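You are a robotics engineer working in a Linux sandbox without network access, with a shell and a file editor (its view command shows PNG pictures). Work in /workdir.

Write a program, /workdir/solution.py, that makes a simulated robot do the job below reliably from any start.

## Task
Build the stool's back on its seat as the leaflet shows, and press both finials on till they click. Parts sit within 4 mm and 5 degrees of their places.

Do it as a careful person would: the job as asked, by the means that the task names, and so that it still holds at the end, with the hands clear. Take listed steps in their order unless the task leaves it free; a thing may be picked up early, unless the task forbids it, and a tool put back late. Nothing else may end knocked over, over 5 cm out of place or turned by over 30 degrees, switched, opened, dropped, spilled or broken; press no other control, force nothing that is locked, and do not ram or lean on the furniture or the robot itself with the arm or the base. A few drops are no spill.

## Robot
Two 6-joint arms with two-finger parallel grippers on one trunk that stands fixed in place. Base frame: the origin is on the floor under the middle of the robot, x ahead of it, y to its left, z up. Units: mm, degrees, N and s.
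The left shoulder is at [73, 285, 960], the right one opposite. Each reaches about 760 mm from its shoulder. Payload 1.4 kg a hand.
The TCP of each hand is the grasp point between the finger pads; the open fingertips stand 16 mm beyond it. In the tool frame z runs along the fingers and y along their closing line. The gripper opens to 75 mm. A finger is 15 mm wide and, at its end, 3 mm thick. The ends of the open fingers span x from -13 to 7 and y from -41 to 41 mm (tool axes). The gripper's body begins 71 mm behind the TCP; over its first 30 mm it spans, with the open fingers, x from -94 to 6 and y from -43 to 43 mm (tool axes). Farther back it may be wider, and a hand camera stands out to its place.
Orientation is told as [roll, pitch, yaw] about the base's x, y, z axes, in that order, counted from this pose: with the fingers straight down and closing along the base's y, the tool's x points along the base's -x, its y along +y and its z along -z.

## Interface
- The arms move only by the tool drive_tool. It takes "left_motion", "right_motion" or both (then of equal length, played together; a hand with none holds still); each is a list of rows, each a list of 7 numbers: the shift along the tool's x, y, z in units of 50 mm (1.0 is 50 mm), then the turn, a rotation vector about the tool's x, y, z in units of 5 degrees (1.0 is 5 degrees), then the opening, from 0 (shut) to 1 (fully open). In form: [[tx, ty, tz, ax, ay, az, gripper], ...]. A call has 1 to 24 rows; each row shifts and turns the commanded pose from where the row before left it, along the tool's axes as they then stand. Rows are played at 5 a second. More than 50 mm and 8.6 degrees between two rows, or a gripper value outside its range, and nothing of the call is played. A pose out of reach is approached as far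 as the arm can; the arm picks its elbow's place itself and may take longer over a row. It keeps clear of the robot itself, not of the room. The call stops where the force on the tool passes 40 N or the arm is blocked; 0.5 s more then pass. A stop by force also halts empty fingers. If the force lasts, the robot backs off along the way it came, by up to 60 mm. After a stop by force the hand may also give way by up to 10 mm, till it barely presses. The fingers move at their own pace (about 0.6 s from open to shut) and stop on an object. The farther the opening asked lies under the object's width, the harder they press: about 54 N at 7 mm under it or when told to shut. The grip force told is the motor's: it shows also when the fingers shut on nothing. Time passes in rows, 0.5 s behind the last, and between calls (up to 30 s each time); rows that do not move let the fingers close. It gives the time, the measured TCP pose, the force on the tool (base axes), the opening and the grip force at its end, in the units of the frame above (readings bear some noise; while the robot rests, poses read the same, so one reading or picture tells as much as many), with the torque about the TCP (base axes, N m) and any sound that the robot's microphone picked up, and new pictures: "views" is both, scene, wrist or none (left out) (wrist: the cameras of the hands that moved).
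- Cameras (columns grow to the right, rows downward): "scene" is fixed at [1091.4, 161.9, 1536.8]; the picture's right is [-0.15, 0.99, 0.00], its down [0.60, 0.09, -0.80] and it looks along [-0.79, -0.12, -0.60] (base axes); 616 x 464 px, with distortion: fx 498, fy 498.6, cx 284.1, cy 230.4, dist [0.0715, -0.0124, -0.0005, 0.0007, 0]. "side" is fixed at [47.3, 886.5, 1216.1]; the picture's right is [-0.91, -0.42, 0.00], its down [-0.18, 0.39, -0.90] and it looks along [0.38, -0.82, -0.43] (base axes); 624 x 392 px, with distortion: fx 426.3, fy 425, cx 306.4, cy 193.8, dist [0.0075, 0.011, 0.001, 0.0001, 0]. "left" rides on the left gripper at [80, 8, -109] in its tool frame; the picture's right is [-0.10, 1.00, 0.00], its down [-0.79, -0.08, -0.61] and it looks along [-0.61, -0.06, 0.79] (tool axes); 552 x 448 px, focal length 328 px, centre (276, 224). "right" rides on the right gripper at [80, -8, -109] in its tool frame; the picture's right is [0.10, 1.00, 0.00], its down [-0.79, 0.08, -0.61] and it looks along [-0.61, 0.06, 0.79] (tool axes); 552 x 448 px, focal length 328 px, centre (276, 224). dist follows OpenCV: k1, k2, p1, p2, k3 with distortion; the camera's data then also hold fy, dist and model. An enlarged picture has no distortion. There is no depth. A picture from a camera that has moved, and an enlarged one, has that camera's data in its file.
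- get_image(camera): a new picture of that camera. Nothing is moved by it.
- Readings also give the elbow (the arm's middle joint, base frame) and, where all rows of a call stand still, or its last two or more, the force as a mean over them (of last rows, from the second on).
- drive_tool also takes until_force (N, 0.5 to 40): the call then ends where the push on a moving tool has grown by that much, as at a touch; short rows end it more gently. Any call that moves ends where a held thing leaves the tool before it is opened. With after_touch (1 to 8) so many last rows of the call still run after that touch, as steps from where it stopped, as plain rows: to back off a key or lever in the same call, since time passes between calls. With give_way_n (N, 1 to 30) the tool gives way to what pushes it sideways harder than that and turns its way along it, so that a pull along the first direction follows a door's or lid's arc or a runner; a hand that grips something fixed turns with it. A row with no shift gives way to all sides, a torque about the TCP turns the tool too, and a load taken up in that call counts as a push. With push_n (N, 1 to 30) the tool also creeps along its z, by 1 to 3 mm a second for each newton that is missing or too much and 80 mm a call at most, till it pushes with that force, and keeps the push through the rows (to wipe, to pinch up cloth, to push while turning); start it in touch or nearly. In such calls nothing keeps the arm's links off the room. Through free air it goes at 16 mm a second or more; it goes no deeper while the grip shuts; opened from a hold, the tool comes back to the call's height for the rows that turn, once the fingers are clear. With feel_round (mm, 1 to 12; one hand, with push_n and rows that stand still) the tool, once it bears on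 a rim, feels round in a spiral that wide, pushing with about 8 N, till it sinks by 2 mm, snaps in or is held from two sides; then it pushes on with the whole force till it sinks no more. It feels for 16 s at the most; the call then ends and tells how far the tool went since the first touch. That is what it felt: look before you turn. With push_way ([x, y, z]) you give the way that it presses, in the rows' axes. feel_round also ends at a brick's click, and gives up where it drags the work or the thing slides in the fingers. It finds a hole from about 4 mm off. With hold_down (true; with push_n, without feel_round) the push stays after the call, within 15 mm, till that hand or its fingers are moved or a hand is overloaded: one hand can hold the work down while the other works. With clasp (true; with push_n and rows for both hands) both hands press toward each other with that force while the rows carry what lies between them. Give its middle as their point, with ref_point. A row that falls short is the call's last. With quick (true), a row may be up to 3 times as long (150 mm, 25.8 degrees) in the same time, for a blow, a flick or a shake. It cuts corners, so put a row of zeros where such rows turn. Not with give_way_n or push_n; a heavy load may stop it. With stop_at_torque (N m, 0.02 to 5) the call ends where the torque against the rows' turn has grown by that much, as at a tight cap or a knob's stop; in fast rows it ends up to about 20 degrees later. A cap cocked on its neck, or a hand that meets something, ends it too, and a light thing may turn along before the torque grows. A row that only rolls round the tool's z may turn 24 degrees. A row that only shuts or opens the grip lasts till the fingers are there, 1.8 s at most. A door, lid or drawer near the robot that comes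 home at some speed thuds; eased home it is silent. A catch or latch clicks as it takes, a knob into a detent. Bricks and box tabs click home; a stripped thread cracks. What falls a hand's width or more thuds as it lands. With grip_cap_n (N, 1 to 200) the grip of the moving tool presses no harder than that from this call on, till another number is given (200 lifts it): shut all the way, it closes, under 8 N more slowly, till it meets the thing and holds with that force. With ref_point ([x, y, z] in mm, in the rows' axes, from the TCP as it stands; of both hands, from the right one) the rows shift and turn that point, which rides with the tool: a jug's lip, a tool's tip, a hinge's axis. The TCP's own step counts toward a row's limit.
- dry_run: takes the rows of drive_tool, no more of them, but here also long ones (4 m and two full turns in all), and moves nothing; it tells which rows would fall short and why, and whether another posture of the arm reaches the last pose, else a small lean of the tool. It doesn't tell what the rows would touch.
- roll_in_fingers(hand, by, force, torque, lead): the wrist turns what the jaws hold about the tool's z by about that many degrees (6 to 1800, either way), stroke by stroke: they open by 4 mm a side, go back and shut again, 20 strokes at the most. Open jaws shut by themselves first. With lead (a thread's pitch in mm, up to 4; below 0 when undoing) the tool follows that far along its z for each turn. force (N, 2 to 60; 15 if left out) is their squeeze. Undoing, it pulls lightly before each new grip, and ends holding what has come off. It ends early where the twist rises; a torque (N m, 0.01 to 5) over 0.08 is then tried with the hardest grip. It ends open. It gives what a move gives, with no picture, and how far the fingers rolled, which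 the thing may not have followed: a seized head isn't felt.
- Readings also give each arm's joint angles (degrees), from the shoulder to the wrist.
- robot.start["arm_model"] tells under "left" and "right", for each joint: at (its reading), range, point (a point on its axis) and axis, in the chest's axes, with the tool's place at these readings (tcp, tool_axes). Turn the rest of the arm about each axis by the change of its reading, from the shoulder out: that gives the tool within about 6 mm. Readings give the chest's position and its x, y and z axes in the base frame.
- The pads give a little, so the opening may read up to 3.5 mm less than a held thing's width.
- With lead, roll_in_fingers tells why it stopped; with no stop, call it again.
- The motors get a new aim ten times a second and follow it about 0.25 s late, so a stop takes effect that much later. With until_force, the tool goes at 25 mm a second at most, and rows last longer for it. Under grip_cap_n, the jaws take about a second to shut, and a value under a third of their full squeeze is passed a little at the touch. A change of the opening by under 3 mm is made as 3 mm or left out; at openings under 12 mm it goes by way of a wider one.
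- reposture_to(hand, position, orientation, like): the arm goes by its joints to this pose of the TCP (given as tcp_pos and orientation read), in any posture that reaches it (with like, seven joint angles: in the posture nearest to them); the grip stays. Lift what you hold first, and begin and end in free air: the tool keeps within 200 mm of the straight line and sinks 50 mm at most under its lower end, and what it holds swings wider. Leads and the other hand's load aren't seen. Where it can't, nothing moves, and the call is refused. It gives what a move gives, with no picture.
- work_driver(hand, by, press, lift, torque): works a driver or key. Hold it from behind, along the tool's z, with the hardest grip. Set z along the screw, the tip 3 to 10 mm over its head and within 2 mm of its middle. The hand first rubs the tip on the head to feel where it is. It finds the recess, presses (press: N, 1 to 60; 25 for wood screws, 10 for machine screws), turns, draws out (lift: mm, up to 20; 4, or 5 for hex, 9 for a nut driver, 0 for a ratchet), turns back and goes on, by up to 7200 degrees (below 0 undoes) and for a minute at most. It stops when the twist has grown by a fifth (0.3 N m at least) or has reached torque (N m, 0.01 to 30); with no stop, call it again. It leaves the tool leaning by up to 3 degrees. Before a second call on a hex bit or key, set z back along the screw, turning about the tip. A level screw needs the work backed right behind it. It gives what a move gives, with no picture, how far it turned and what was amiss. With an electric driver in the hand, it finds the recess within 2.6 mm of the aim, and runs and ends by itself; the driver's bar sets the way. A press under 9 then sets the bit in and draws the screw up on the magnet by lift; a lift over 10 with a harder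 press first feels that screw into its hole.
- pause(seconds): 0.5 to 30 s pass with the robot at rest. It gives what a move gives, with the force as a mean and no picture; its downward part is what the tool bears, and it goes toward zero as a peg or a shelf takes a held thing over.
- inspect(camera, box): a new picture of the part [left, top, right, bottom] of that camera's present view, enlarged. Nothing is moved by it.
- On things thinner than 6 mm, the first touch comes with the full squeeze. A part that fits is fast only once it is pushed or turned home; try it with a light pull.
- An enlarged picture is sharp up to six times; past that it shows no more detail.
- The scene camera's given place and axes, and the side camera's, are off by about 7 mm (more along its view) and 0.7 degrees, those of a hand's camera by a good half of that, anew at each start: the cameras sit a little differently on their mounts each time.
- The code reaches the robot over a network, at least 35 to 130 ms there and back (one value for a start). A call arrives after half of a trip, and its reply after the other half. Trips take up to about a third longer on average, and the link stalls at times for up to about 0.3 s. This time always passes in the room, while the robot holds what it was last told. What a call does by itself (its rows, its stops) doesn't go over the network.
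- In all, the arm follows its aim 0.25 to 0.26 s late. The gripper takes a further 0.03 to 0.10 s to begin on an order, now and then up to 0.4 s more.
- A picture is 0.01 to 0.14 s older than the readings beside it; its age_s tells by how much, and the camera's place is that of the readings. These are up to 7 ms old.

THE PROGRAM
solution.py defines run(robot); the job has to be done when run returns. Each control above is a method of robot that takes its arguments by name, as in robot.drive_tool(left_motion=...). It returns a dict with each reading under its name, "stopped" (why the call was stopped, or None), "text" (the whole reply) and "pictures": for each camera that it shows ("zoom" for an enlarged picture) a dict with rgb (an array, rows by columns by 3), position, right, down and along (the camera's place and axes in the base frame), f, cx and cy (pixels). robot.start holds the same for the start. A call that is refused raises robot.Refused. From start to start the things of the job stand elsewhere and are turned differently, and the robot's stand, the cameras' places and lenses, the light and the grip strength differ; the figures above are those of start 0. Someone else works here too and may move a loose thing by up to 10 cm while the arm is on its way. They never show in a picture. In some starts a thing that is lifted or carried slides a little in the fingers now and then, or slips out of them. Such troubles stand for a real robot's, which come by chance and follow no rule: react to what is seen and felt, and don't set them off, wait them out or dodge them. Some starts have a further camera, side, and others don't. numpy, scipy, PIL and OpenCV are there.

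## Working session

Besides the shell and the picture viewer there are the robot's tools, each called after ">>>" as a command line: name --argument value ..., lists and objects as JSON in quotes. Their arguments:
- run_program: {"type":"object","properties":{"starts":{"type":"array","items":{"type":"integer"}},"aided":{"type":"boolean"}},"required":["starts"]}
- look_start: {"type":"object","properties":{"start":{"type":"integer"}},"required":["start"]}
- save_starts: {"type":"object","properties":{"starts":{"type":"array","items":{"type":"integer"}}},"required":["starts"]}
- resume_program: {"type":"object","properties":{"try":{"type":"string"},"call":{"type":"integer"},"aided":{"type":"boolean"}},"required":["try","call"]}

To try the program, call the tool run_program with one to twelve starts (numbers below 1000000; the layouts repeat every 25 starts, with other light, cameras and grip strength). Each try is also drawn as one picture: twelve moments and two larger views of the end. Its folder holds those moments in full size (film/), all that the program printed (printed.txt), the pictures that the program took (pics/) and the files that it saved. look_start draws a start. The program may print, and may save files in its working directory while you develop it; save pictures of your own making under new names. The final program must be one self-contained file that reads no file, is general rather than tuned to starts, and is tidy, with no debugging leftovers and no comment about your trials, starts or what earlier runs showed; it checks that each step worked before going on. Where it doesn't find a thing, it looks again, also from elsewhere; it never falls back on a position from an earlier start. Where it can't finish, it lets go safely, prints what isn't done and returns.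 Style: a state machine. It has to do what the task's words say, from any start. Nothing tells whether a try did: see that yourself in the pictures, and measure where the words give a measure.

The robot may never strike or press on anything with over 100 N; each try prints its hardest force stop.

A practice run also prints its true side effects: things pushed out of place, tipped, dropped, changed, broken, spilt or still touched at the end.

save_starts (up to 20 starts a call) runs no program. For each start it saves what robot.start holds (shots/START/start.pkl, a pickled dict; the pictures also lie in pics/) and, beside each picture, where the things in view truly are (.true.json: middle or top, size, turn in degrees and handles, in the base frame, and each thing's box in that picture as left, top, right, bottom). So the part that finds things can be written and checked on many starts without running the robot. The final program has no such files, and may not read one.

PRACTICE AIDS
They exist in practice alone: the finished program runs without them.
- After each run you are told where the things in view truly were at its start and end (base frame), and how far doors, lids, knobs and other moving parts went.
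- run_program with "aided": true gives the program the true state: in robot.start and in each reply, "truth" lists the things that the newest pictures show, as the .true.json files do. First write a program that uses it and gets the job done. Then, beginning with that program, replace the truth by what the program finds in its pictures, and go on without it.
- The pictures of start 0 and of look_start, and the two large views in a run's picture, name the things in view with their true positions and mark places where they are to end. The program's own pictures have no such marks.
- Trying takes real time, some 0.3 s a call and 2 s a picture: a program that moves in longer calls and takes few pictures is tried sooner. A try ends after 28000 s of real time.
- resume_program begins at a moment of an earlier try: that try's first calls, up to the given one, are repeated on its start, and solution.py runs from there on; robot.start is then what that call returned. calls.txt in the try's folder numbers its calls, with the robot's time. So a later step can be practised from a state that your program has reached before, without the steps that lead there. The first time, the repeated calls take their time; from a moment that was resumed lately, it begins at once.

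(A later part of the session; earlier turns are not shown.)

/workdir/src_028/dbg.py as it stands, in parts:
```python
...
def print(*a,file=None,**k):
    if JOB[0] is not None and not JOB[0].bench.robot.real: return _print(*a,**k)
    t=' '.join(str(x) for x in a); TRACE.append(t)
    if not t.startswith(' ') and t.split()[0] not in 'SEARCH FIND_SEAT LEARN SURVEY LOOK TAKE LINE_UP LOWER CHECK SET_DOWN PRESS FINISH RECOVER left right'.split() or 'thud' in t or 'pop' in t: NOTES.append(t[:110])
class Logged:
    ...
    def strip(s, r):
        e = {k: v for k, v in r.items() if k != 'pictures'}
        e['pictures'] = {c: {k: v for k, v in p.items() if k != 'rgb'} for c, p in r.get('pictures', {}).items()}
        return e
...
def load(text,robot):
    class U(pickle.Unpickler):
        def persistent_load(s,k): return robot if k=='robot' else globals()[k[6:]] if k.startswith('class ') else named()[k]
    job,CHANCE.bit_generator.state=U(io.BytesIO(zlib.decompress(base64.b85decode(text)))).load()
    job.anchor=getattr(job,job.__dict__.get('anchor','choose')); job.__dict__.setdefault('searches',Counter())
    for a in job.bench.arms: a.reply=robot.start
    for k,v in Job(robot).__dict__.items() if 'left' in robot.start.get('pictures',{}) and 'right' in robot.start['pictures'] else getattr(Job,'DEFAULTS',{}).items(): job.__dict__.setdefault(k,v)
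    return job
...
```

```bash
cd /workdir && for d in runs/029_start* runs/033_start*; do awk -v d=$(basename $d) '/^TAKE/{t=$4" "$(NF-5)" "$(NF-4)" "$(NF-3)" "$(NF-2)" "$(NF-1); f=($0~/-> (left|right) finial/)} /fit finial/{l=$0; sub(/.*#[0-9]+ /,"",l); sub(/moved.*\] /,"",l); sub(/yaw [^ ]* /,"",l)} f&&/sink: tcp/{s=$0; sub(/.*tcp off/,"",s); sub(/turn.*/,"",s); print d,t,"|",l,"|",s}' $d/trace.txt; done | cut -c1-150
```

```text
029_start200 left 15 head -84 -> left | lr [ 49.2 123.2 180.7] lean 1.5@-46 q 0.79 |  [-0.2  0.3  2.5] 
029_start200 right 15 head 82 -> right | rl [  48.5 -122.   179.8] lean 0.8@-130 q 0.73 |  [-0.3  0.4  0.3] 
029_start201 right 20 head 28 -> right | rl [  48.3 -122.8  179.7] lean 1.3@38 q 0.82 |  [-0.6 -0.3  2.1] 
029_start201 left 25 head -36 -> left | lr [ 49.  123.3 178.8] lean 0.5@-5 q 0.85 |  [1.2 0.2 2. ] 
029_start202 left 15 head -59 -> left | lr [ 47.8 121.6 178.5] lean 1.4@-16 q 0.80 |  [-0.  -0.1  1.4] 
029_start202 right 20 head 68 -> right | rl [  48.9 -123.   179.9] lean 0.4@79 q 0.86 |  [0.8 0.8 0.3] 
029_start203 right 20 head 38 -> right | rl [  48.4 -122.1  180.2] lean 1.0@-163 q 0.85 |  [-1.4 -0.5 -0.3] 
029_start203 left 25 head -38 -> left | lr [ 48.8 123.2 176.4] lean 1.5@-32 q 0.82 |  [0.7 0.2 1.7] 
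029_start204 left 25 head -23 -> left | lr [ 47.9 122.1 180. ] lean 0.7@-22 q 0.83 |  [1.6 0.2 2.1] 
029_start204 right 25 head 45 -> right | rl [  48.8 -123.1  179.4] lean 0.4@-172 q 0.85 |  [1.1 1.  0.1] 
029_start205 left 15 head -83 -> left | lr [ 48.9 123.6 178.4] lean 0.4@-155 q 0.81 |  [0.7 0.3 2.1] 
029_start205 right 20 head -264 -> right | rl [  49.  -121.9  179.9] lean 0.7@170 q 0.87 |  [1.3 1.4 1.2] 
029_start206 left 15 head -36 -> left | lr [ 49.3 122.5 180. ] lean 0.6@174 q 0.78 |  [ 0.8 -0.4  0.8] 
029_start206 right 20 head 43 -> right | rl [  48.8 -124.   178.7] lean 0.8@-158 q 0.88 |  [-0.1 -1.   0.5] 
029_start207 left 15 head -52 -> left | lr [ 48.5 123.4 180. ] lean 1.9@12 q 0.87 |  [ 2.7 -0.1 11.3] 
029_start207 left 15 head -52 -> left | lr [ 48.3 123.6 179.6] lean 0.7@-42 q 0.66 |  [ 0.7 -0.6  1.3] 
029_start208 right 25 head 22 -> right | rl [  47.4 -122.3  182. ] lean 0.3@-50 q 0.92 |  [ 4.   1.  10.4] 
029_start208 right 25 head 22 -> right | rl [  48.2 -122.1  179.9] lean 0.1@136 q 0.88 |  [1.8 0.7 1.1] 
029_start208 left 30 head -46 -> left | lr [ 48.3 122.8 178.5] lean 0.4@155 q 0.85 |  [ 2.6 -0.8  0.7] 
029_start209 left 15 head -46 -> left | lr [ 48.4 122.8 180.3] lean 1.2@-2 q 0.81 |  [-0.2  0.2  1.1] 
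029_start209 right 20 head 44 -> right | rl [  48.9 -122.9  178.6] lean 0.5@-1 q 0.68 |  [-1.2 -0.2 -0. ] 
029_start211 left 15 head -45 -> left | lr [ 48.3 123.  180.1] lean 1.5@167 q 0.83 |  [ 2.3 -0.6  0.1] 
029_start211 left 29 head -31 -> right | lr [  47.7 -122.7  178.5] lean 1.8@151 q 0.81 |  [-1.1  1.6  0. ] 
033_start212 left 20 head -36 -> left | lr [ 47.7 123.4 179.2] lean 1.2@-15 q 0.75 |  [-0.4  0.2  0.9] 
033_start212 right 20 head 43 -> right | rl [  48.8 -124.1  179.5] lean 0.5@19 q 0.80 |  [ 3.6  0.5 10. ] 
033_start212 right 20 head 43 -> right | rl [  48.1 -123.2  180.8] lean 1.1@-146 q 0.79 |  [ 5.3 -0.2  9.2] 
033_start212 right 20 head 43 -> right | rl [  48.  -123.2  176.4] lean 0.3@-57 q 0.84 |  [ 1.4 -0.4  0.1] 
033_start213 left 20 head -43 -> left | lr [ 48.6 122.7 180.3] lean 0.6@159 q 0.80 |  [-0.8  0.3  0.9] 
033_start213 right 25 head 44 -> right | rl [  49.7 -122.2  179. ] lean 1.4@-156 q 0.79 |  [-0.5 -0.6 -0.3] 
033_start214 left 20 head -43 -> left | lr [ 47.8 121.9 179.3] lean 1.2@3 q 0.86 |  [ 3.  -0.6 10.5] 
033_start214 left 20 head -43 -> left | lr [ 48.6 123.5 177.7] lean 0.1@29 q 0.83 |  [ 5.6 -1.2 11.6] 
033_start214 left 20 head -43 -> left | lr [ 48.9 122.1 180.7] lean 1.3@34 q 0.83 |  [0.9 0.5 1.7] 
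033_start214 right 25 head 45 -> right | rl [  48.5 -123.3  180.6] lean 0.7@11 q 0.83 |  [0.1 0.2 1. ] 
033_start215 right 20 head 30 -> right | rl [  48.7 -123.5  178.8] lean 1.2@108 q 0.80 |  [1.  0.8 1.8] 
033_start215 left 20 head -53 -> left | lr [ 48.9 123.3 177.5] lean 1.2@-38 q 0.80 |  [-0.3  0.   1.7] 
033_start216 right 20 head 30 -> right | rl [  48.2 -123.9  178.4] lean 1.9@60 q 0.87 |  [ 2.5  0.1 10.6] 
033_start216 right 20 head 30 -> right | rl [  48.9 -122.6  179.2] lean 1.7@-174 q 0.79 |  [-0.1  0.4  0.5] 
033_start216 left 20 head -29 -> left | lr [ 48.4 123.5 179.2] lean 0.3@-40 q 0.88 |  [2.  0.1 2.2] 
033_start217 left 14 head -43 -> left | lr [ 47.6 122.8 179.1] lean 1.6@55 q 0.84 |  [ 0.2 -0.2  0.9] 
033_start217 left 20 head -39 -> right | lr [  49.  -122.2  177.3] lean 0.7@-39 q 0.79 |  [ 0.5 -0.1  1.2] 
033_start218 left 20 head -52 -> left | lr [ 47.9 122.4 178.9] lean 0.8@6 q 0.87 |  [-0.4 -0.2  1.1] 
033_start218 right 24 head 31 -> right | rl [  48.2 -122.9  178. ] lean 0.9@18 q 0.82 |  [0.5 0.4 1.1] 
033_start219 left 20 head -49 -> left | lr [ 47.8 122.3 180.6] lean 0.1@-157 q 0.86 |  [-0.2 -0.   1.6] 
033_start219 right 25 head 36 -> right | rl [  48.1 -123.2  179.7] lean 0.4@-148 q 0.88 |  [0.5 0.5 0.6] 
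033_start220 left 20 head -44 -> left | lr [ 48.7 122.8 180.3] lean 1.1@151 q 0.87 |  [0.8 0.  1. ] 
033_start221 right 15 head 46 -> right | rl [  47.7 -122.4  181.8] lean 0.6@108 q 0.83 |  [ 4.2  1.4 10.1] 
033_start221 right 15 head 46 -> right | rl [  48.5 -124.   177.8] lean 0.6@40 q 0.74 |  [3.6 0.6 9.8] 
033_start221 right 15 head 46 -> right | rl [  48.8 -123.3  178.8] lean 0.6@81 q 0.80 |  [ 1.3 -0.5  0.4] 
033_start221 left 15 head -38 -> left | lr [ 49.6 122.4 178.4] lean 0.4@160 q 0.79 |  [0.5 0.  0.7] 
033_start222 right 15 head 60 -> right | rl [  47.  -122.4  183.4] lean 5.4@-162 q 0.54 |  [ 1.7 -0.2  2.4] 
033_start222 left 20 head -59 -> left | lr [ 48.7 123.1 179.8] lean 0.4@-59 q 0.85 |  [ 1.8 -1.3  1.6] 
033_start223 left 30 head -29 -> left | lr [ 47.9 122.3 180.2] lean 0.6@-170 q 0.92 |  [-1.8  0.4  1.1] 
033_start223 right 35 head 31 -> right | rl [  48.4 -123.7  179.6] lean 0.5@131 q 0.93 |  [-0.4  0.3  0.7] 
```

```bash
cd /workdir && python - <<'EOF'
import pickle,numpy as np
for run,rng in(('033_start215',range(378,393)),('033_start222',[498,499,500,501,502,514,515,516,517,518,519,520])):
    L=pickle.load(open(f'runs/{run}/log.pkl','rb'))
    for i in rng:
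        e=L[i]; r=e['reply']; side='right'
        if side+'_tcp_pos' in r: print(i,e['name'][:5],[ (k[0],len(v)) for k,v in e['kw'].items() if 'motion' in k],r[side+'_tcp_pos'],r[side+'_joint angles'],r[side+'_force'],r[side+'_torque'],r[side+'_width'],(r['stopped'] or '')[:20])
    print()
EOF
grep -h "boxes" runs/02[6-9]*/trace.txt runs/033*/trace.txt | python -c "
import sys,ast,numpy as np
B=[b[1:] for l in sys.stdin for b in ast.literal_eval(l.split('boxes')[1].strip())]
B=np.array(B)
for name,m in(('rack',B[:,2]-B[:,0]>150),('right',(abs(B[:,1]+185)<25)&(B[:,2]<0)),('left',(abs(B[:,1]-170)<25)&(B[:,2]<0))):
    print(name,m.sum(),np.percentile(B[m],[10,50,90],axis=0).round().tolist()); 
m=(B[:,2]-B[:,0]<150)&~((abs(abs(B[:,1])-178)<30)&(B[:,2]<0)); print(B[m].tolist())
"
```

```text
378 drive [('r', 13)] [583.6, -449.1, 853.9] [-15.8, 70.3, 0.0, 22.6, 72.5, 80.9, -38.8] [2.0, 0.8, 0.0] [0.0, 0.04, -0.03] 75.1 
379 pause [] [583.8, -449.5, 853.9] [-15.8, 70.2, 0.0, 22.6, 72.5, 80.8, -39.5] [2.3, 0.1, 0.6] [0.0, 0.06, -0.06] 75.1 
381 drive [('r', 9)] [593.2, -446.1, 830.9] [-14.5, 47.7, 0.0, 75.4, 22.4, 93.6, 3.2] [-10.2, -1.0, 20.3] [0.62, 0.3, 0.5] 55.6 
382 pause [] [578.5, -432.9, 789.2] [-13.5, 50.2, 0.0, 79.8, 19.1, 94.1, 4.9] [-4.0, 2.3, -0.5] [-0.01, -0.05, 0.04] 55.9 stopped (right hand)
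384 drive [('r', 12)] [615.6, -448.1, 765.9] [-14.2, 62.7, 0.0, 60.8, 26.3, 93.8, 4.1] [-8.1, 3.2, 0.7] [-0.05, -0.05, -0.02] 55.9 
385 drive [('r', 14)] [621.1, -452.2, 758.1] [-14.4, 65.4, 0.0, 57.4, 27.0, 93.8, 3.9] [-8.7, 1.7, 1.5] [0.01, -0.05, 0.07] 55.9 
386 drive [('r', 14)] [622.6, -448.0, 751.2] [-14.3, 66.2, 0.0, 57.4, 26.3, 93.0, 4.9] [-9.6, 2.1, 1.8] [0.06, 0.09, 0.07] 55.9 
387 drive [('r', 14)] [628.3, -446.2, 749.2] [-14.2, 66.9, 0.0, 56.7, 25.1, 92.2, 5.4] [-8.3, 2.2, 1.5] [0.03, 0.04, 0.03] 55.9 
388 pause [] [628.5, -446.1, 749.3] [-14.2, 67.0, 0.0, 56.7, 25.1, 92.2, 5.4] [-8.5, 1.6, 3.0] [0.06, 0.04, 0.05] 55.9 
389 drive [('r', 3)] [631.4, -446.9, 750.4] [-14.1, 67.3, 0.0, 55.9, 25.2, 92.5, 5.4] [-7.9, 1.2, 1.4] [-0.01, 0.03, 0.03] 75.1 
390 drive [('r', 11)] [605.8, -437.9, 785.9] [-13.8, 57.2, 0.0, 66.8, 25.4, 92.6, 5.4] [7.1, -1.6, -1.9] [0.01, -0.07, 0.04] 75.1 
391 drive [('r', 6)] [580.8, -430.4, 836.8] [-14.5, 75.1, 0.0, 16.6, 74.6, 91.7, 12.2] [0.3, 0.2, -1.8] [-0.06, -0.04, 0.02] 75.1 
392 repos [] [587.8, -432.1, 852.2] [-14.5, 73.9, 0.0, 15.6, 74.2, 91.7, 12.2] [-1.2, 0.9, 1.1] [-0.02, -0.02, 0.0] 75.1 

498 drive [('r', 9)] [224.9, -241.9, 769.3] [-22.3, 27.7, 0.0, 150.0, 20.0, 59.6, 58.0] [-0.7, -3.9, 5.1] [-0.09, -0.06, -0.04] 55.4 
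499 drive [('r', 13)] [227.7, -241.3, 767.3] [-22.2, 28.1, 0.0, 150.1, 18.5, 59.1, 59.0] [-6.7, -20.0, 23.0] [-0.17, -0.5, -0.46] 55.0 
500 drive [('r', 13)] [227.5, -240.8, 767.2] [-22.2, 28.4, 0.0, 150.1, 18.5, 58.9, 59.0] [-8.3, -24.2, 27.0] [-0.24, -0.7, -0.61] 54.6 
501 drive [('r', 13)] [228.1, -242.5, 768.5] [-22.5, 28.0, 0.0, 149.9, 19.3, 59.2, 59.5] [-0.2, -3.0, 2.5] [-0.08, -0.12, -0.05] 55.4 stopped in row 12 (r
502 pause [] [228.1, -242.6, 768.6] [-22.5, 27.9, 0.0, 149.9, 19.4, 59.2, 59.5] [-0.2, -3.6, 3.1] [-0.05, -0.05, -0.09] 55.4 
514 drive [('r', 8)] [230.4, -242.4, 769.6] [-1.6, 13.9, 0.0, 149.0, 28.8, 53.9, -94.2] [-0.2, -4.2, 8.6] [-0.05, -0.24, -0.07] 56.2 
515 drive [('r', 13)] [234.8, -240.6, 768.8] [-1.1, 13.8, 0.0, 149.2, 26.8, 53.8, -91.5] [0.0, -14.0, 23.4] [0.15, -0.68, -0.28] 55.8 
516 drive [('r', 14)] [234.0, -240.5, 768.0] [-0.8, 13.7, 0.0, 149.3, 26.7, 54.1, -92.0] [-2.0, -15.2, 28.8] [0.14, -0.81, -0.31] 55.8 
517 drive [('r', 14)] [232.4, -240.2, 766.9] [-0.5, 14.0, 0.0, 149.4, 26.6, 54.3, -91.9] [-1.8, -18.2, 30.5] [0.18, -0.89, -0.35] 55.8 
518 pause [] [232.4, -240.1, 766.9] [-0.5, 14.0, 0.0, 149.4, 26.6, 54.3, -91.7] [-1.5, -17.6, 30.2] [0.23, -0.86, -0.37] 55.8 
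519 drive [('r', 3)] [226.5, -241.5, 772.3] [-0.7, 12.8, 0.0, 149.3, 29.3, 54.6, -91.5] [-2.3, -1.8, 8.4] [0.01, -0.39, -0.08] 74.5 stopped in row 1 (ri
520 pause [] [225.7, -241.7, 772.4] [-0.8, 12.7, 0.0, 149.3, 29.5, 54.6, -91.5] [-2.0, -2.2, 6.9] [0.01, -0.27, -0.1] 74.5 

rack 60 [[-47.0, -421.0, 143.0, -229.0], [-45.0, -419.0, 146.0, -228.0], [-43.0, -417.0, 149.0, -226.0]]
right 53 [[-110.0, -196.0, -43.0, -169.0], [-92.0, -178.0, -32.0, -169.0], [-83.0, -175.0, -32.0, -166.0]]
left 5 [[-76.0, 164.0, -40.0, 174.0], [-71.0, 167.0, -32.0, 179.0], [-60.0, 169.0, -32.0, 191.0]]
[[277.0, 155.0, 349.0, 245.0], [319.0, 218.0, 349.0, 236.0]]
```

```bash
cd /workdir && wc -l src/*.py && cat src/a_arm.py
```

```text
   557 src/a_arm.py
   271 src/b_see.py
   400 src/c_parts.py
   161 src/d_bench.py
   129 src/dbg.py
   147 src/e_plan.py
   447 src/f_job.py
  2112 total
"""Builds the stool's back: six spindles, two posts, the rail and two finials.

Places are in the seat's frame (mm, degrees): the origin is the middle of the arc of holes, on the
seat's top, and x points to the arc's crown. The holes also serve as the pattern on which each arm
learns how far its readings are off. Parts are found by fitting their outlines to the pictures of
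the two hand cameras.
"""

from collections import Counter
from contextlib import suppress
from functools import lru_cache
from itertools import product

import cv2
import numpy as np
from scipy.spatial.distance import cdist
from scipy.spatial.transform import Rotation


class Trouble(Exception):
    """A step did not work; the state machine decides what follows."""


# ---------------------------------------------------------------------------------------- geometry

UP = np.array([0.0, 0.0, 1.0])
CHANCE = np.random.default_rng(1)


def norm(vectors):
    return np.linalg.norm(vectors, axis=-1)


def unit(vectors):
    return vectors / (norm(vectors)[..., None] + 1e-12)


def heading(degrees):
    angle = np.radians(degrees)
    return np.stack([np.cos(angle), np.sin(angle), 0 * angle], -1)


def bearing(vectors):
    return np.degrees(np.arctan2(vectors[..., 1], vectors[..., 0]))


def ring(height, radius, angles=range(0, 360, 20)):
    return height * UP + radius * heading(angles)


def wrap(degrees):
    return (degrees + 180) % 360 - 180


def frame(origin=(0, 0, 0), turn=(0, 0, 0), axes=None):
    """4 x 4 poses from origins and either rotation vectors or axes (columns)."""
    if axes is None:
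        turn = np.asarray(turn, float)
        axes = Rotation.from_rotvec(np.radians(turn.reshape(-1, 3))).as_matrix().reshape(turn.shape + (3,))
    origin = np.asarray(origin, float)
    pose = np.zeros(np.broadcast_shapes(origin.shape[:-1], axes.shape[:-2]) + (4, 4))
    pose[..., :3, :3], pose[..., :3, 3], pose[..., 3, 3] = axes, origin, 1
    return pose


def place(pose):
    return pose[..., :3, 3]


def turn_of(pose):
    return Rotation.from_matrix(pose[..., :3, :3]).as_rotvec(degrees=True)


def inverse(pose):
    return np.linalg.inv(pose)


def apply(pose, points):
    return points @ np.swapaxes(pose[..., :3, :3], -1, -2) + place(pose)[..., None, :]


def at(pose, point):
    return pose[..., :3, :3] @ np.asarray(point, float) + place(pose)


def lean(pose):
    return np.degrees(np.arccos(np.clip(pose[..., 2, 2], -1, 1)))


def spun(yaw):
    return frame(turn=np.multiply.outer(yaw, UP))


def hand_pose(point, yaw, tilt):
    """The fingers point down, raised by tilt toward the heading yaw."""
    return frame(point) @ spun(yaw) @ frame(turn=np.multiply.outer(180 - np.asarray(tilt), [0, 1, 0]))


def moved_balls(pose, balls):
    """Balls are rows of x, y, z and radius."""
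    centres = apply(pose, balls[:, :3])
    return np.concatenate([centres, np.broadcast_to(balls[:, 3:], centres.shape[:-1] + (1,))], -1)


# -------------------------------------------------------------------------------------------- arms

JOINT_LOW = np.array([-148.0, -88, 17, -88, 2, -118])
JOINT_HIGH = np.array([173.0, 118, 175, 88, 178, 118])
FRICTION = np.array([0.22, 1.25, 0.65, 0.75, 0.55, 0.55])  # how far a sliding joint trails its aim
LEAST_SLIDE = np.array([0.55, 0.8, 0.8, 0.8, 0.9, 0.9])   # a way that surely takes up a joint's play
STIFFNESS = np.array([24.0, 24, 24, 3, 3, 3])              # N mm for a degree, a degree
FULL_OPENING = 75.0
BACK_OFF = 50.0                                            # how far from a grasp the hand takes its last look
TABLE = -28.0
FINGERTIP = np.array([6.0, 0.0, 15.5])                    # the corner that the hand's camera sees
SHOULDERS = {"left": np.array([60.0, 300, 960]), "right": np.array([60.0, -300, 960])}
PLINTH = np.array([[-200.0, -500, 812], [168, 500, 915]])  # the slab that both arms stand on
FIRST_LOOK = np.array([430.0, 50, 770])                   # the middle of the bench, in the base frame

# An arm's errors: joint zeros, its place, the camera's shift and turn, sag and play of the joints.
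ZERO, SHIFT, LENS_SHIFT, LENS_TURN, SAG, PLAY = (slice(*ends) for ends in
                                                 [(0, 6), (6, 9), (9, 12), (12, 15), (15, 18), (18, 24)])
ERROR_SPREAD = np.r_[[2.0] * 6, [18.0] * 3, [4.0] * 3, [0.45] * 3, 0.6, 0.6, 0.3, [0.08] * 6]
VIEW_SPREAD = np.r_[[0.08] * 6, [0.4] * 3, np.zeros(15)]  # what changes from picture to picture
USUAL_PLAY = -np.array([0.1, 0.05, 0.0, 0.05, 0.1, 0.1])

FINGER_SHAPE = np.array([  # x, z and thickness, in the tool's frame
    [3, 13, 4], [-3, 13, 4], [-9, 7, 4], [3, 2, 5], [-15, -3, 5], [2, -12, 7], [-10, -15, 7], [-24, -17, 7],
    [0, -28, 12], [-18, -32, 12], [-35, -32, 11], [-2, -45, 17], [-25, -50, 17], [-50, -50, 15],
    [-4, -61, 21], [-30, -62, 21], [-55, -62, 21], [-78, -63, 18]], float)
PALM_BALLS = np.array([[x, y, -87, 18] for x in (-78, -44, -10) for y in (-30, 0, 30)]
                      + [[-44, 0, -125, 32], [-44, 0, -160, 36]], float)
HAND = 2 * len(FINGER_SHAPE) + len(PALM_BALLS)  # the number of its balls without the camera
LINK_RADII = np.array([45.0, 45, 45, 42, 42, 42, 45, 36, 38])


def hand_balls(opening, lens=(80, 0, -109)):
    """The hand and its camera as balls in the tool's frame; the two fingers come first, row by row."""
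    x, z, thickness = np.repeat(FINGER_SHAPE, 2, 0).T
    y = (opening + thickness) / 2 * np.tile([1, -1], len(FINGER_SHAPE))
    camera = np.add(lens, [3, 0, -4])
    stalk = [np.r_[camera + share * (np.array([-14, 0, -140]) - camera), 7] for share in (0.3, 0.55)]
    return np.vstack([np.c_[x, y, z, thickness / 2], PALM_BALLS, np.r_[camera, 17], *stalk])


def chain(side, joints):
    """The tool's pose and points along the arm, measured from the arm's foot."""
    q = np.moveaxis(np.radians(joints), -1, 0)[..., None]
    out = heading(joints[..., 0] * side)
    across = np.cross(UP, out)

    def pitched(angle):
        return np.sin(angle) * out + np.cos(angle) * UP

    shoulder, forearm = 20 * out, pitched(q[1] + q[2])
    elbow = shoulder + 264 * pitched(q[1])
    wrist = elbow + 245 * forearm + 60 * pitched(q[1] + q[2] - np.pi / 2)
    pitch = q[1] + q[2] + q[3]
    under = pitched(pitch + np.pi / 2)
    z = np.sin(q[4]) * pitched(pitch) + side * np.cos(q[4]) * across
    x = np.cos(q[5]) * under + side * np.sin(q[5]) * np.cross(z, under)
    knuckle = wrist + 74 * pitched(pitch)
    links = [(shoulder + 2 * elbow) / 3, elbow, *(wrist - way * forearm for way in (190, 142, 95, 47, 0)),
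             knuckle - 45 * under, knuckle - 72 * under]
    return frame(knuckle + 166.3 * z + 44 * x, axes=np.stack([x, np.cross(z, x), z], -1)), links


def unchain(side, pose):
    """Joint angles for poses measured from the arm's foot; NaN where they are out of reach."""
    x, z = pose[..., :3, 0], pose[..., :3, 2]
    knuckle = place(pose) - 166.3 * z - 44 * x
    out = heading(bearing(knuckle))
    pitch = np.arctan2((z * out).sum(-1), z[..., 2]) % (2 * np.pi)
    reach = (knuckle * out).sum(-1) - 20 - 74 * np.sin(pitch)
    rise = knuckle[..., 2] - 74 * np.cos(pitch)
    forearm = np.hypot(245, 60)
    with np.errstate(invalid="ignore"):
        bend = np.arccos((reach ** 2 + rise ** 2 - 264 ** 2 - forearm ** 2) / (2 * 264 * forearm))
    lift = np.arctan2(reach, rise) - np.arctan2(forearm * np.sin(bend), 264 + forearm * np.cos(bend))
    elbow = bend + np.arctan2(60, 245)
    under = np.cos(pitch)[..., None] * out - np.sin(pitch)[..., None] * UP
    swivel = np.arccos(np.clip(side * (z * np.cross(UP, out)).sum(-1), -1, 1))
    roll = np.arctan2((x * np.cross(z, under)).sum(-1), (x * under).sum(-1))
    swing = np.radians(bearing(out))
    return np.degrees(np.stack([swing * side, lift, elbow, pitch - lift - elbow, swivel, roll * side], -1))


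def room(joints):
    """Degrees left to the nearest joint limit; negative where the pose is out of reach."""
    return np.nan_to_num(np.minimum(joints - JOINT_LOW, JOINT_HIGH - joints).min(-1), nan=-99)


def weight_on(joints):
    """The share of their greatest load that the three pitching joints bear."""
    levers = np.sin(np.radians(np.cumsum(joints[..., 1:4], -1)))
    return levers @ np.array([[0.46, 0, 0], [0.4, 0.75, 0], [0.14, 0.25, 1]])


def read_pose(reply, name):
    axes = Rotation.from_euler("xyz", reply[name + "_orientation"], degrees=True).as_matrix()
    return frame(reply[name + "_tcp_pos"], axes=axes * [-1, 1, -1])


def picture_pose(picture):
    axes = np.array([picture["right"], picture["down"], picture["along"]]).T
    return frame(picture["position"], axes=Rotation.from_matrix(axes).as_matrix())


class Arm:
    """One arm: what it reads, how far that is off, and its motions, which are planned in joint angles."""

    def __init__(self, robot, name):
        self.robot, self.name = robot, name
        self.side = 1 if name == "right" else -1
        self.mount = inverse(read_pose(robot.start, name)) @ picture_pose(robot.start["pictures"][name])
        self.expected = np.zeros(len(ERROR_SPREAD))
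        self.expected[SHIFT], self.expected[PLAY] = SHOULDERS[name] - FIRST_LOOK, USUAL_PLAY
        self.spread = ERROR_SPREAD.copy()
        self.error, self.doubt = self.expected.copy(), np.diag(self.spread ** 2)
        self.sightings, self.white, self.learnt = [], np.ones(3), False
        self.play, self.bias = np.zeros(6), np.zeros(6)
        self.load, self.weight = np.zeros((0, 4)), 0.0  # what the hand holds, as balls, and in newtons
        self.ahead = np.zeros((0, 6))                   # postures soon to be taken
        self.joints, self.heard, self.touching = None, "", False
        self.shunned = []                               # poses at which a grasp has failed
        self.read(robot.start)
        self.aim, self.opening = self.joints, min(self.width, FULL_OPENING)

    def read(self, reply):
        joints = self.joints_at(read_pose(reply, self.name))
        if np.isnan(joints).any():
            joints = np.delete(np.array(reply[self.name + "_joint angles"], float), 2)
        if self.joints is not None:
            self.play = np.clip(self.play + (joints - self.joints) / 0.15, -1, 1)
        self.joints, self.width, self.reply = joints, reply[self.name + "_width"], reply
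        self.heard += str(reply.get("heard") or "")

    def joints_at(self, reading):
        return unchain(self.side, frame(-SHOULDERS[self.name]) @ reading)

    def true_joints(self, joints, play, error):
        sag = np.insert(weight_on(joints) * error[..., SAG], [0, 3, 3], 0, -1)
        return joints + error[..., ZERO] + sag + play * error[..., PLAY]

    def pose_at(self, joints, play=0, error=None):
        """The tool's true pose at these readings."""
        error = self.error if error is None else error
        return frame(error[..., SHIFT]) @ chain(self.side, self.true_joints(joints, play, error))[0]

    def lens(self, error=None):
        """The camera's true pose on the tool."""
        error = self.error if error is None else error
        return frame(turn=error[..., LENS_TURN]) @ frame(error[..., LENS_SHIFT]) @ self.mount

    @property
    def pose(self):
        return self.pose_at(self.joints, self.play)

    @property
    def foot(self):
        return self.error[SHIFT]

    @property
    def gape(self):
        return max(self.opening, self.width)

    @property
    def empty(self):
        return self.width < 5

    def solve(self, pose):
        """The readings at which the tool truly has this pose."""
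        true = unchain(self.side, frame(-self.foot) @ pose)
        first = true - self.error[ZERO]
        return first + true - self.true_joints(first, 0, self.error)

    def line(self, start, end, step=8.0):
        """Joint angles along a straight way between two poses."""
        turn = turn_of(end @ inverse(start))
        count = int(max(norm(place(end) - place(start)) / step, norm(turn) / 3)) + 2
        shares = np.linspace(0, 1, count)[:, None]
        axes = frame(turn=shares * turn)[:, :3, :3] @ start[:3, :3]
        return self.solve(frame(place(start) + shares * (place(end) - place(start)), axes=axes))

    def balls(self, joints, opening=None, laden=True):
        """The hand (fingers first), what it holds and the arm, as balls."""
        hand = hand_balls(self.gape if opening is None else opening, place(self.lens()))
        hand = np.vstack([hand, self.load]) if laden else hand
        pose, links = chain(self.side, self.true_joints(joints, 0, self.error))
        links = np.insert(np.stack(links, -2), 3, LINK_RADII, -1)
        return np.concatenate([moved_balls(pose, hand), links], -2) + np.r_[self.foot, 0]

    def screen(self):
        """The hand as balls that cover all it hides from a camera."""
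        balls = self.balls(self.joints, laden=False)
        balls[:2 * len(FINGER_SHAPE), 3] += 4
        return balls

    def play_rows(self, aims, **options):
        """Sends joint aims, one a row, as the tool's own steps."""
        aims = np.clip(aims, JOINT_LOW + 0.5, JOINT_HIGH - 0.5)
        for first in range(0, len(aims), 24):
            way = np.vstack([self.aim, aims[first:first + 24]])
            if not self.drive(way, **options):
                return
            was_touching, self.touching = self.touching, "leant on" in self.reply["text"]
            if self.touching and not was_touching:
                self.drive(way[::-1])
                raise Trouble(f"the {self.name} arm has touched something")

    def drive(self, way, **options):
        """One call, from the present aim through further ones; False if it falls short."""
        poses = chain(self.side, way)[0]
        steps = inverse(poses[:-1]) @ poses[1:]
        rows = np.c_[place(steps) / 50, turn_of(steps) / 5, np.full(len(steps), self.opening / FULL_OPENING)]
        self.read(self.robot.drive_tool(**{self.name + "_motion": rows.tolist()}, **options))
        self.aim = way[-1]
        if self.reply["stopped"]:
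            self.aim = self.joints
            raise Trouble(f"the {self.name} arm was stopped: {self.reply['stopped']}")
        if "out of reach" in self.reply["text"]:
            self.stand()
            return False
        return True

    def stand(self):
        """Makes the measured pose the commanded one; after a row has fallen short, the latter is not known."""
        position, orientation, joints = (self.reply[f"{self.name}_{key}"] for key in ("tcp_pos", "orientation", "joint angles"))
        self.aim = self.joints
        self.read(self.robot.reposture_to(hand=self.name, position=position, orientation=orientation, like=joints))

    def paced(self, waypoints, speed):
        """Rows that pass the waypoints at up to speed (mm a row), easing in and out."""
        dense = np.vstack([np.linspace(a, b, 12) for a, b in zip(waypoints[:-1], waypoints[1:])])
        poses = chain(self.side, dense)[0]
        steps = inverse(poses[:-1]) @ poses[1:]
        way = np.r_[0, np.cumsum(np.maximum(norm(place(steps)), 5.5 * norm(turn_of(steps))) + 1e-6)]
        count = int(way[-1] / speed) + 3
        paces = np.minimum(1, np.minimum(np.arange(count) + 1, count - np.arange(count)) / 3)
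        marks = np.cumsum(paces) / paces.sum() * way[-1]
        return np.stack([np.interp(marks, way, column) for column in dense.T], -1)

    def drag(self, way):
        """How far the joints' aims must lie beyond their angles while they go this way."""
        return self.bias + self.bend(self.joints, -self.weight) + FRICTION * np.clip(way / 0.4, -1, 1)

    def sweep(self, waypoints, speed=38):
        """A quick move through free air."""
        ways, self.bias = np.diff(np.vstack([self.joints, waypoints]), axis=0), 0.5 * self.bias
        rows = self.paced(np.vstack([self.aim, waypoints + 0.4 * self.drag(0 * ways) + 0.6 * self.drag(ways)]), speed)
        self.play_rows(rows)
        self.read(self.robot.pause(seconds=1.0))
        miss = inverse(self.pose_at(waypoints[-1])) @ self.pose_at(self.joints)
        if norm(place(miss)) > 35 or norm(turn_of(miss)) > 8:
            self.stand()
            raise Trouble(f"the {self.name} arm has not arrived")

    def glide(self, path, speed=10, **options):
        """A slow move that keeps close to its path, because the joints' friction is allowed for."""
        if room(path).min() < np.clip(room(path[0]) - 0.5, -3, 1):
            raise Trouble(f"the {self.name} arm cannot reach along the way")
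        rows = self.paced(path, speed)
        ahead = np.vstack([rows[1:], rows[-1:]]) - np.vstack([path[:1], rows[:-1]])
        aims = rows + self.drag(ahead * len(rows) * 0.5)
        self.play_rows(np.vstack([self.paced(np.array([self.aim, aims[0]]), 30), aims[1:], aims[-1], aims[-1]]), **options)

    def glide_to(self, pose, speed=10, **options):
        self.glide(self.line(self.pose_at(self.joints), pose), speed, **options)

    def approach(self, pose, back, tolerance, points=((0, 0, 0),), slack=0.0):
        """Comes to a pose from the offset back with all joints sliding; again till the tool's points are in line.

        slack is the share of a miss along that way which does not count.
        """
        goal, start, points = self.solve(pose), self.solve(frame(back) @ pose), np.array(points, float)
        if min(room(goal), room(start)) < 1:
            raise Trouble(f"the {self.name} arm cannot reach the place")
        way = np.where(goal - start > -0.3, 1, -1) * np.maximum(abs(goal - start), LEAST_SLIDE)
        scale = max(1, 0.55 / np.sin(np.radians(goal[2] - 14) / 2))  # a stretched arm needs wider corrections
        for _ in range(3):
            run_up = goal - way + self.drag(-way)
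            slide = np.linspace(goal - way, goal, 7) + self.drag(way)
            self.play_rows(np.vstack([self.paced(np.array([self.aim, run_up]), 20), run_up, slide, slide[[-1, -1]]]))
            self.bias = np.clip(self.bias + np.clip(0.5 * (goal - self.joints), -0.6 * scale, 0.6 * scale), -2 * scale, 2 * scale)
            misses = apply(self.pose_at(self.joints), points) - apply(pose, points)
            if norm(misses - slack * np.outer(misses @ unit(back), unit(back))).max() < tolerance:
                break

    def shift(self, way, speed=10):
        self.glide_to(frame(way) @ self.pose_at(self.joints), speed)

    def leave(self, ways, speed):
        """Moves straight by the first of these ways that is within reach."""
        pose = self.pose_at(self.joints)
        paths = [self.line(pose, frame(way) @ pose) for way in ways]
        self.glide(next((path for path in paths if room(path).min() >= 1), paths[0]), speed)

    def rise(self, height):
        self.leave([height * UP, 0.6 * height * UP, 0.3 * height * UP], 7)

    def back_off(self):
        self.leave([-BACK_OFF * self.pose[:3, 2], -0.6 * BACK_OFF * self.pose[:3, 2], BACK_OFF * UP], 12)

    def bend(self, joints, force):
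        """How far the joints' aims must lie beyond these angles for the hand to push straight down with force."""
        heights = place(self.pose_at(joints + np.vstack([np.zeros(6), 0.1 * np.eye(6)])))[:, 2]
        return -force * (heights[1:] - heights[0]) / 0.1 / STIFFNESS

    def sink(self, pose, force, **options):
        """Lowers the hand to a pose against a drag that grows to force; unforeseen, that would bend it off its line."""
        path = self.line(self.pose_at(self.joints), pose, 3)
        self.glide(path + np.outer(np.linspace(-0.35, 1, len(path)).clip(0), self.bend(path[-1], force)), 5, **options)

    def lean_on(self, rest, force):
        """Pushes down with force on what the hand touches at the joint angles rest."""
        bend = self.bend(rest, force)
        self.play_rows(self.paced(np.array([self.aim, rest + bend + self.drag(bend)]), 6))

    def grip(self, opening):
        self.opening = opening
        self.play_rows(np.tile(self.aim, (3, 1)), grip_cap_n=200)


# ------------------------------------------------------------------------------------ free space

def box(low, high, rounding=0.0):
    """An upright box between two corners, with rounded upright edges."""
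    return np.array(low, np.float32), np.array(high, np.float32), rounding


def box_distance(points, boxes, reach=80.0):
    x, y, z = np.ascontiguousarray(points.reshape(-1, 3).T, np.float32)
    least = np.full(len(x), reach, np.float32)
    for low, high, rounding in boxes:
        near = np.flatnonzero((z < high[2] + reach) & (x > low[0] - reach) & (x < high[0] + reach)
                              & (y > low[1] - reach) & (y < high[1] + reach))
        along, across, rise = (np.maximum(low[k] - way[near], way[near] - high[k]) for k, way in enumerate((x, y, z)))
        least[near] = np.minimum(least[near], outside(outside(along + rounding, across + rounding) - rounding, rise))
    return least.reshape(points.shape[:-1])


def outside(a, b):
    """The distance from a corner, given the distances from its two faces."""
    return np.sqrt(np.maximum(a, 0) ** 2 + np.maximum(b, 0) ** 2) + np.minimum(np.maximum(a, b), 0)


def ball_distance(points, groups, reach=80.0):
    flat = points.reshape(-1, 3)
    x, y, z = np.ascontiguousarray(flat.T, np.float32)
    least = np.full(len(flat), reach)
    for balls in groups:
        low, high = (balls[:, :3] - balls[:, 3:]).min(0) - reach, (balls[:, :3] + balls[:, 3:]).max(0) + reach
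        near = np.flatnonzero((x > low[0]) & (x < high[0]) & (y > low[1]) & (y < high[1]) & (z > low[2]) & (z < high[2]))
        for some in np.array_split(near, len(near) // 30000 + 1):
            least[some] = np.minimum(least[some], (cdist(flat[some], balls[:, :3]) - balls[:, 3]).min(1))
    return least.reshape(points.shape[:-1])


class Space:
    """What stands in the arms' way, and ways round it."""

    MARGIN = 28.0

    def __init__(self, arms):
        self.arms, self.boxes, self.things = arms, {}, {}

    def supposing(self, things):
        """The same space with other things in it."""
        space = Space(self.arms)
        space.boxes, space.things = self.boxes, things
        return space

    def ground(self, points):
        """The height of the top on which something would lie at each point."""
        heights = np.full(points.shape[:-1], -np.inf)
        for low, high, rounding in self.boxes.values():
            if high[2] <= 0:
                over = box_distance(points * [1, 1, 0] + high * UP, [(low, high, rounding)]) <= 0
                heights = np.where(over, np.maximum(heights, high[2]), heights)
        return heights

    def in_sight(self, eye, points, screens, ignore=()):
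        """Whether nothing lies between the eye and each point; screens are further groups of balls."""
        ways = eye[..., None, :] - points
        marks = np.minimum(np.r_[2, 6, np.arange(11, 130, 5), np.arange(130, 400, 12)], norm(ways)[..., None] - 30)
        samples = points[..., None, :] + marks[..., None] * unit(ways)[..., None, :]
        boxes = [each for name, each in self.boxes.items() if not name.startswith("unseen")]
        things = [balls * [1, 1, 1, 0.8] for name, balls in self.things.items() if name not in ignore]
        return ((box_distance(samples, boxes, 1.0).min(-1) > -1)
                & (ball_distance(samples[..., 2:, :], screens + things, 1.0).min(-1) > 0))

    def gap(self, balls, ignore=()):
        """For each set of balls that lies on a top, its distance from what stands beside it."""
        things = [thing for name, thing in self.things.items() if name not in ignore]
        boxes = [each for name, each in self.boxes.items() if name not in ("table", "unseen left", "unseen right")]
        to_boxes = box_distance(balls[..., :3], boxes)
        to_boxes[self.ground(balls[..., :3]) > TABLE] = np.inf
        return (np.minimum(to_boxes, ball_distance(balls[..., :3], things)) - balls[..., 3]).min(-1)

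    def clearance(self, arm, joints, opening=None, ignore=(), laden=True):
        """For each set of joint angles, the gap between the arm and what is nearest."""
        balls = arm.balls(joints, opening, laden)
        plinth = box(*(arm.foot - SHOULDERS[arm.name] + PLINTH))
        column = box(arm.foot - [62, 62, 70], arm.foot + [62, 62, 70], 62)
        boxes = [plinth, column] + [each for name, each in self.boxes.items() if name not in ignore]
        groups = [other.balls(posture) + [0, 0, 0, 20] for other in self.arms
                  if other is not arm and other.name not in ignore for posture in (other.joints, *other.ahead)]
        groups += [thing for name, thing in self.things.items() if name not in ignore]
        to_boxes = box_distance(balls[..., :3], boxes) - balls[..., 3]
        to_boxes[..., :10] *= 3  # the fingertips may come close to a top
        as_read = apply(frame(arm.foot) @ chain(arm.side, joints)[0] @ inverse(arm.pose_at(joints)), balls[..., :HAND, :3])
        as_read = box_distance(as_read, [plinth]) - balls[..., :HAND, 3] - 12  # the robot's own guard goes by its readings
        to_boxes[..., :HAND] = np.minimum(to_boxes[..., :HAND], as_read)
        return np.minimum(to_boxes, ball_distance(balls[..., :3], groups) - balls[..., 3]).min(-1)

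    def route(self, arm, goal):
        """Waypoints to the goal: straight if that is clear, else the shortest clear detour."""
        ends = np.array([arm.joints, goal])
        poses, end_gaps = arm.pose_at(ends), self.clearance(arm, ends)

        def lack(vias):
            """The share of the wanted gap that is missing, row by row."""
            joints = arm.paced(np.vstack([ends[0], *vias, goal]), 22)
            from_ends = norm(place(arm.pose_at(joints))[:, None] - place(poses))
            need = np.minimum((end_gaps - 3 + 0.15 * from_ends).min(1), self.MARGIN)
            return ((need - self.clearance(arm, joints)) / np.maximum(need, 9)).clip(0)

        def length(vias):
            return (norm(np.diff(np.vstack([ends[0], *vias, goal]), axis=0) * [8, 8, 6, 3, 3, 1.5])).sum()

        detours = [np.zeros((0, 6))]
        for scale in (20, 40, 70, 100, 140, 180, 230):
            for _ in range(20):
                shifts = scale * (CHANCE.normal(size=(2, 3)) * 0.35 + UP * CHANCE.uniform(0, 1.4, (2, 1)))
                shifts += unit(arm.foot - place(poses)) * scale * CHANCE.uniform(-0.3, 1.2, (2, 1))
                vias = arm.solve(frame(shifts) @ poses)
                vias = vias[(room(vias) > 4) & (CHANCE.random(2) < 0.85)]
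                detours += [vias] if len(vias) else []

        def trials():
            """Ever longer detours, then small changes to the best one."""
            yield from sorted(detours, key=length)
            for _ in range(300):
                way, leg = np.vstack([ends[0], best, goal]), CHANCE.integers(len(best) + 1)
                vias = np.insert(best, leg, way[leg:leg + 2].mean(0), 0) if len(best) < 4 else best.copy()
                vias[min(leg, len(vias) - 1)] += CHANCE.normal(size=6) * CHANCE.uniform(1, 14)
                if least.max() > 0.2 and room(vias).min() > 4:
                    yield vias

        best, least = None, np.array([np.inf])
        for vias in trials():
            best, least = min((best, least), (vias, lack(vias)), key=lambda pair: norm(pair[1]))
            if not least.any():
                break
        if least.max() > 0.4:
            raise Trouble(f"the {arm.name} arm finds no clear way")
        return np.vstack([best, goal])
```

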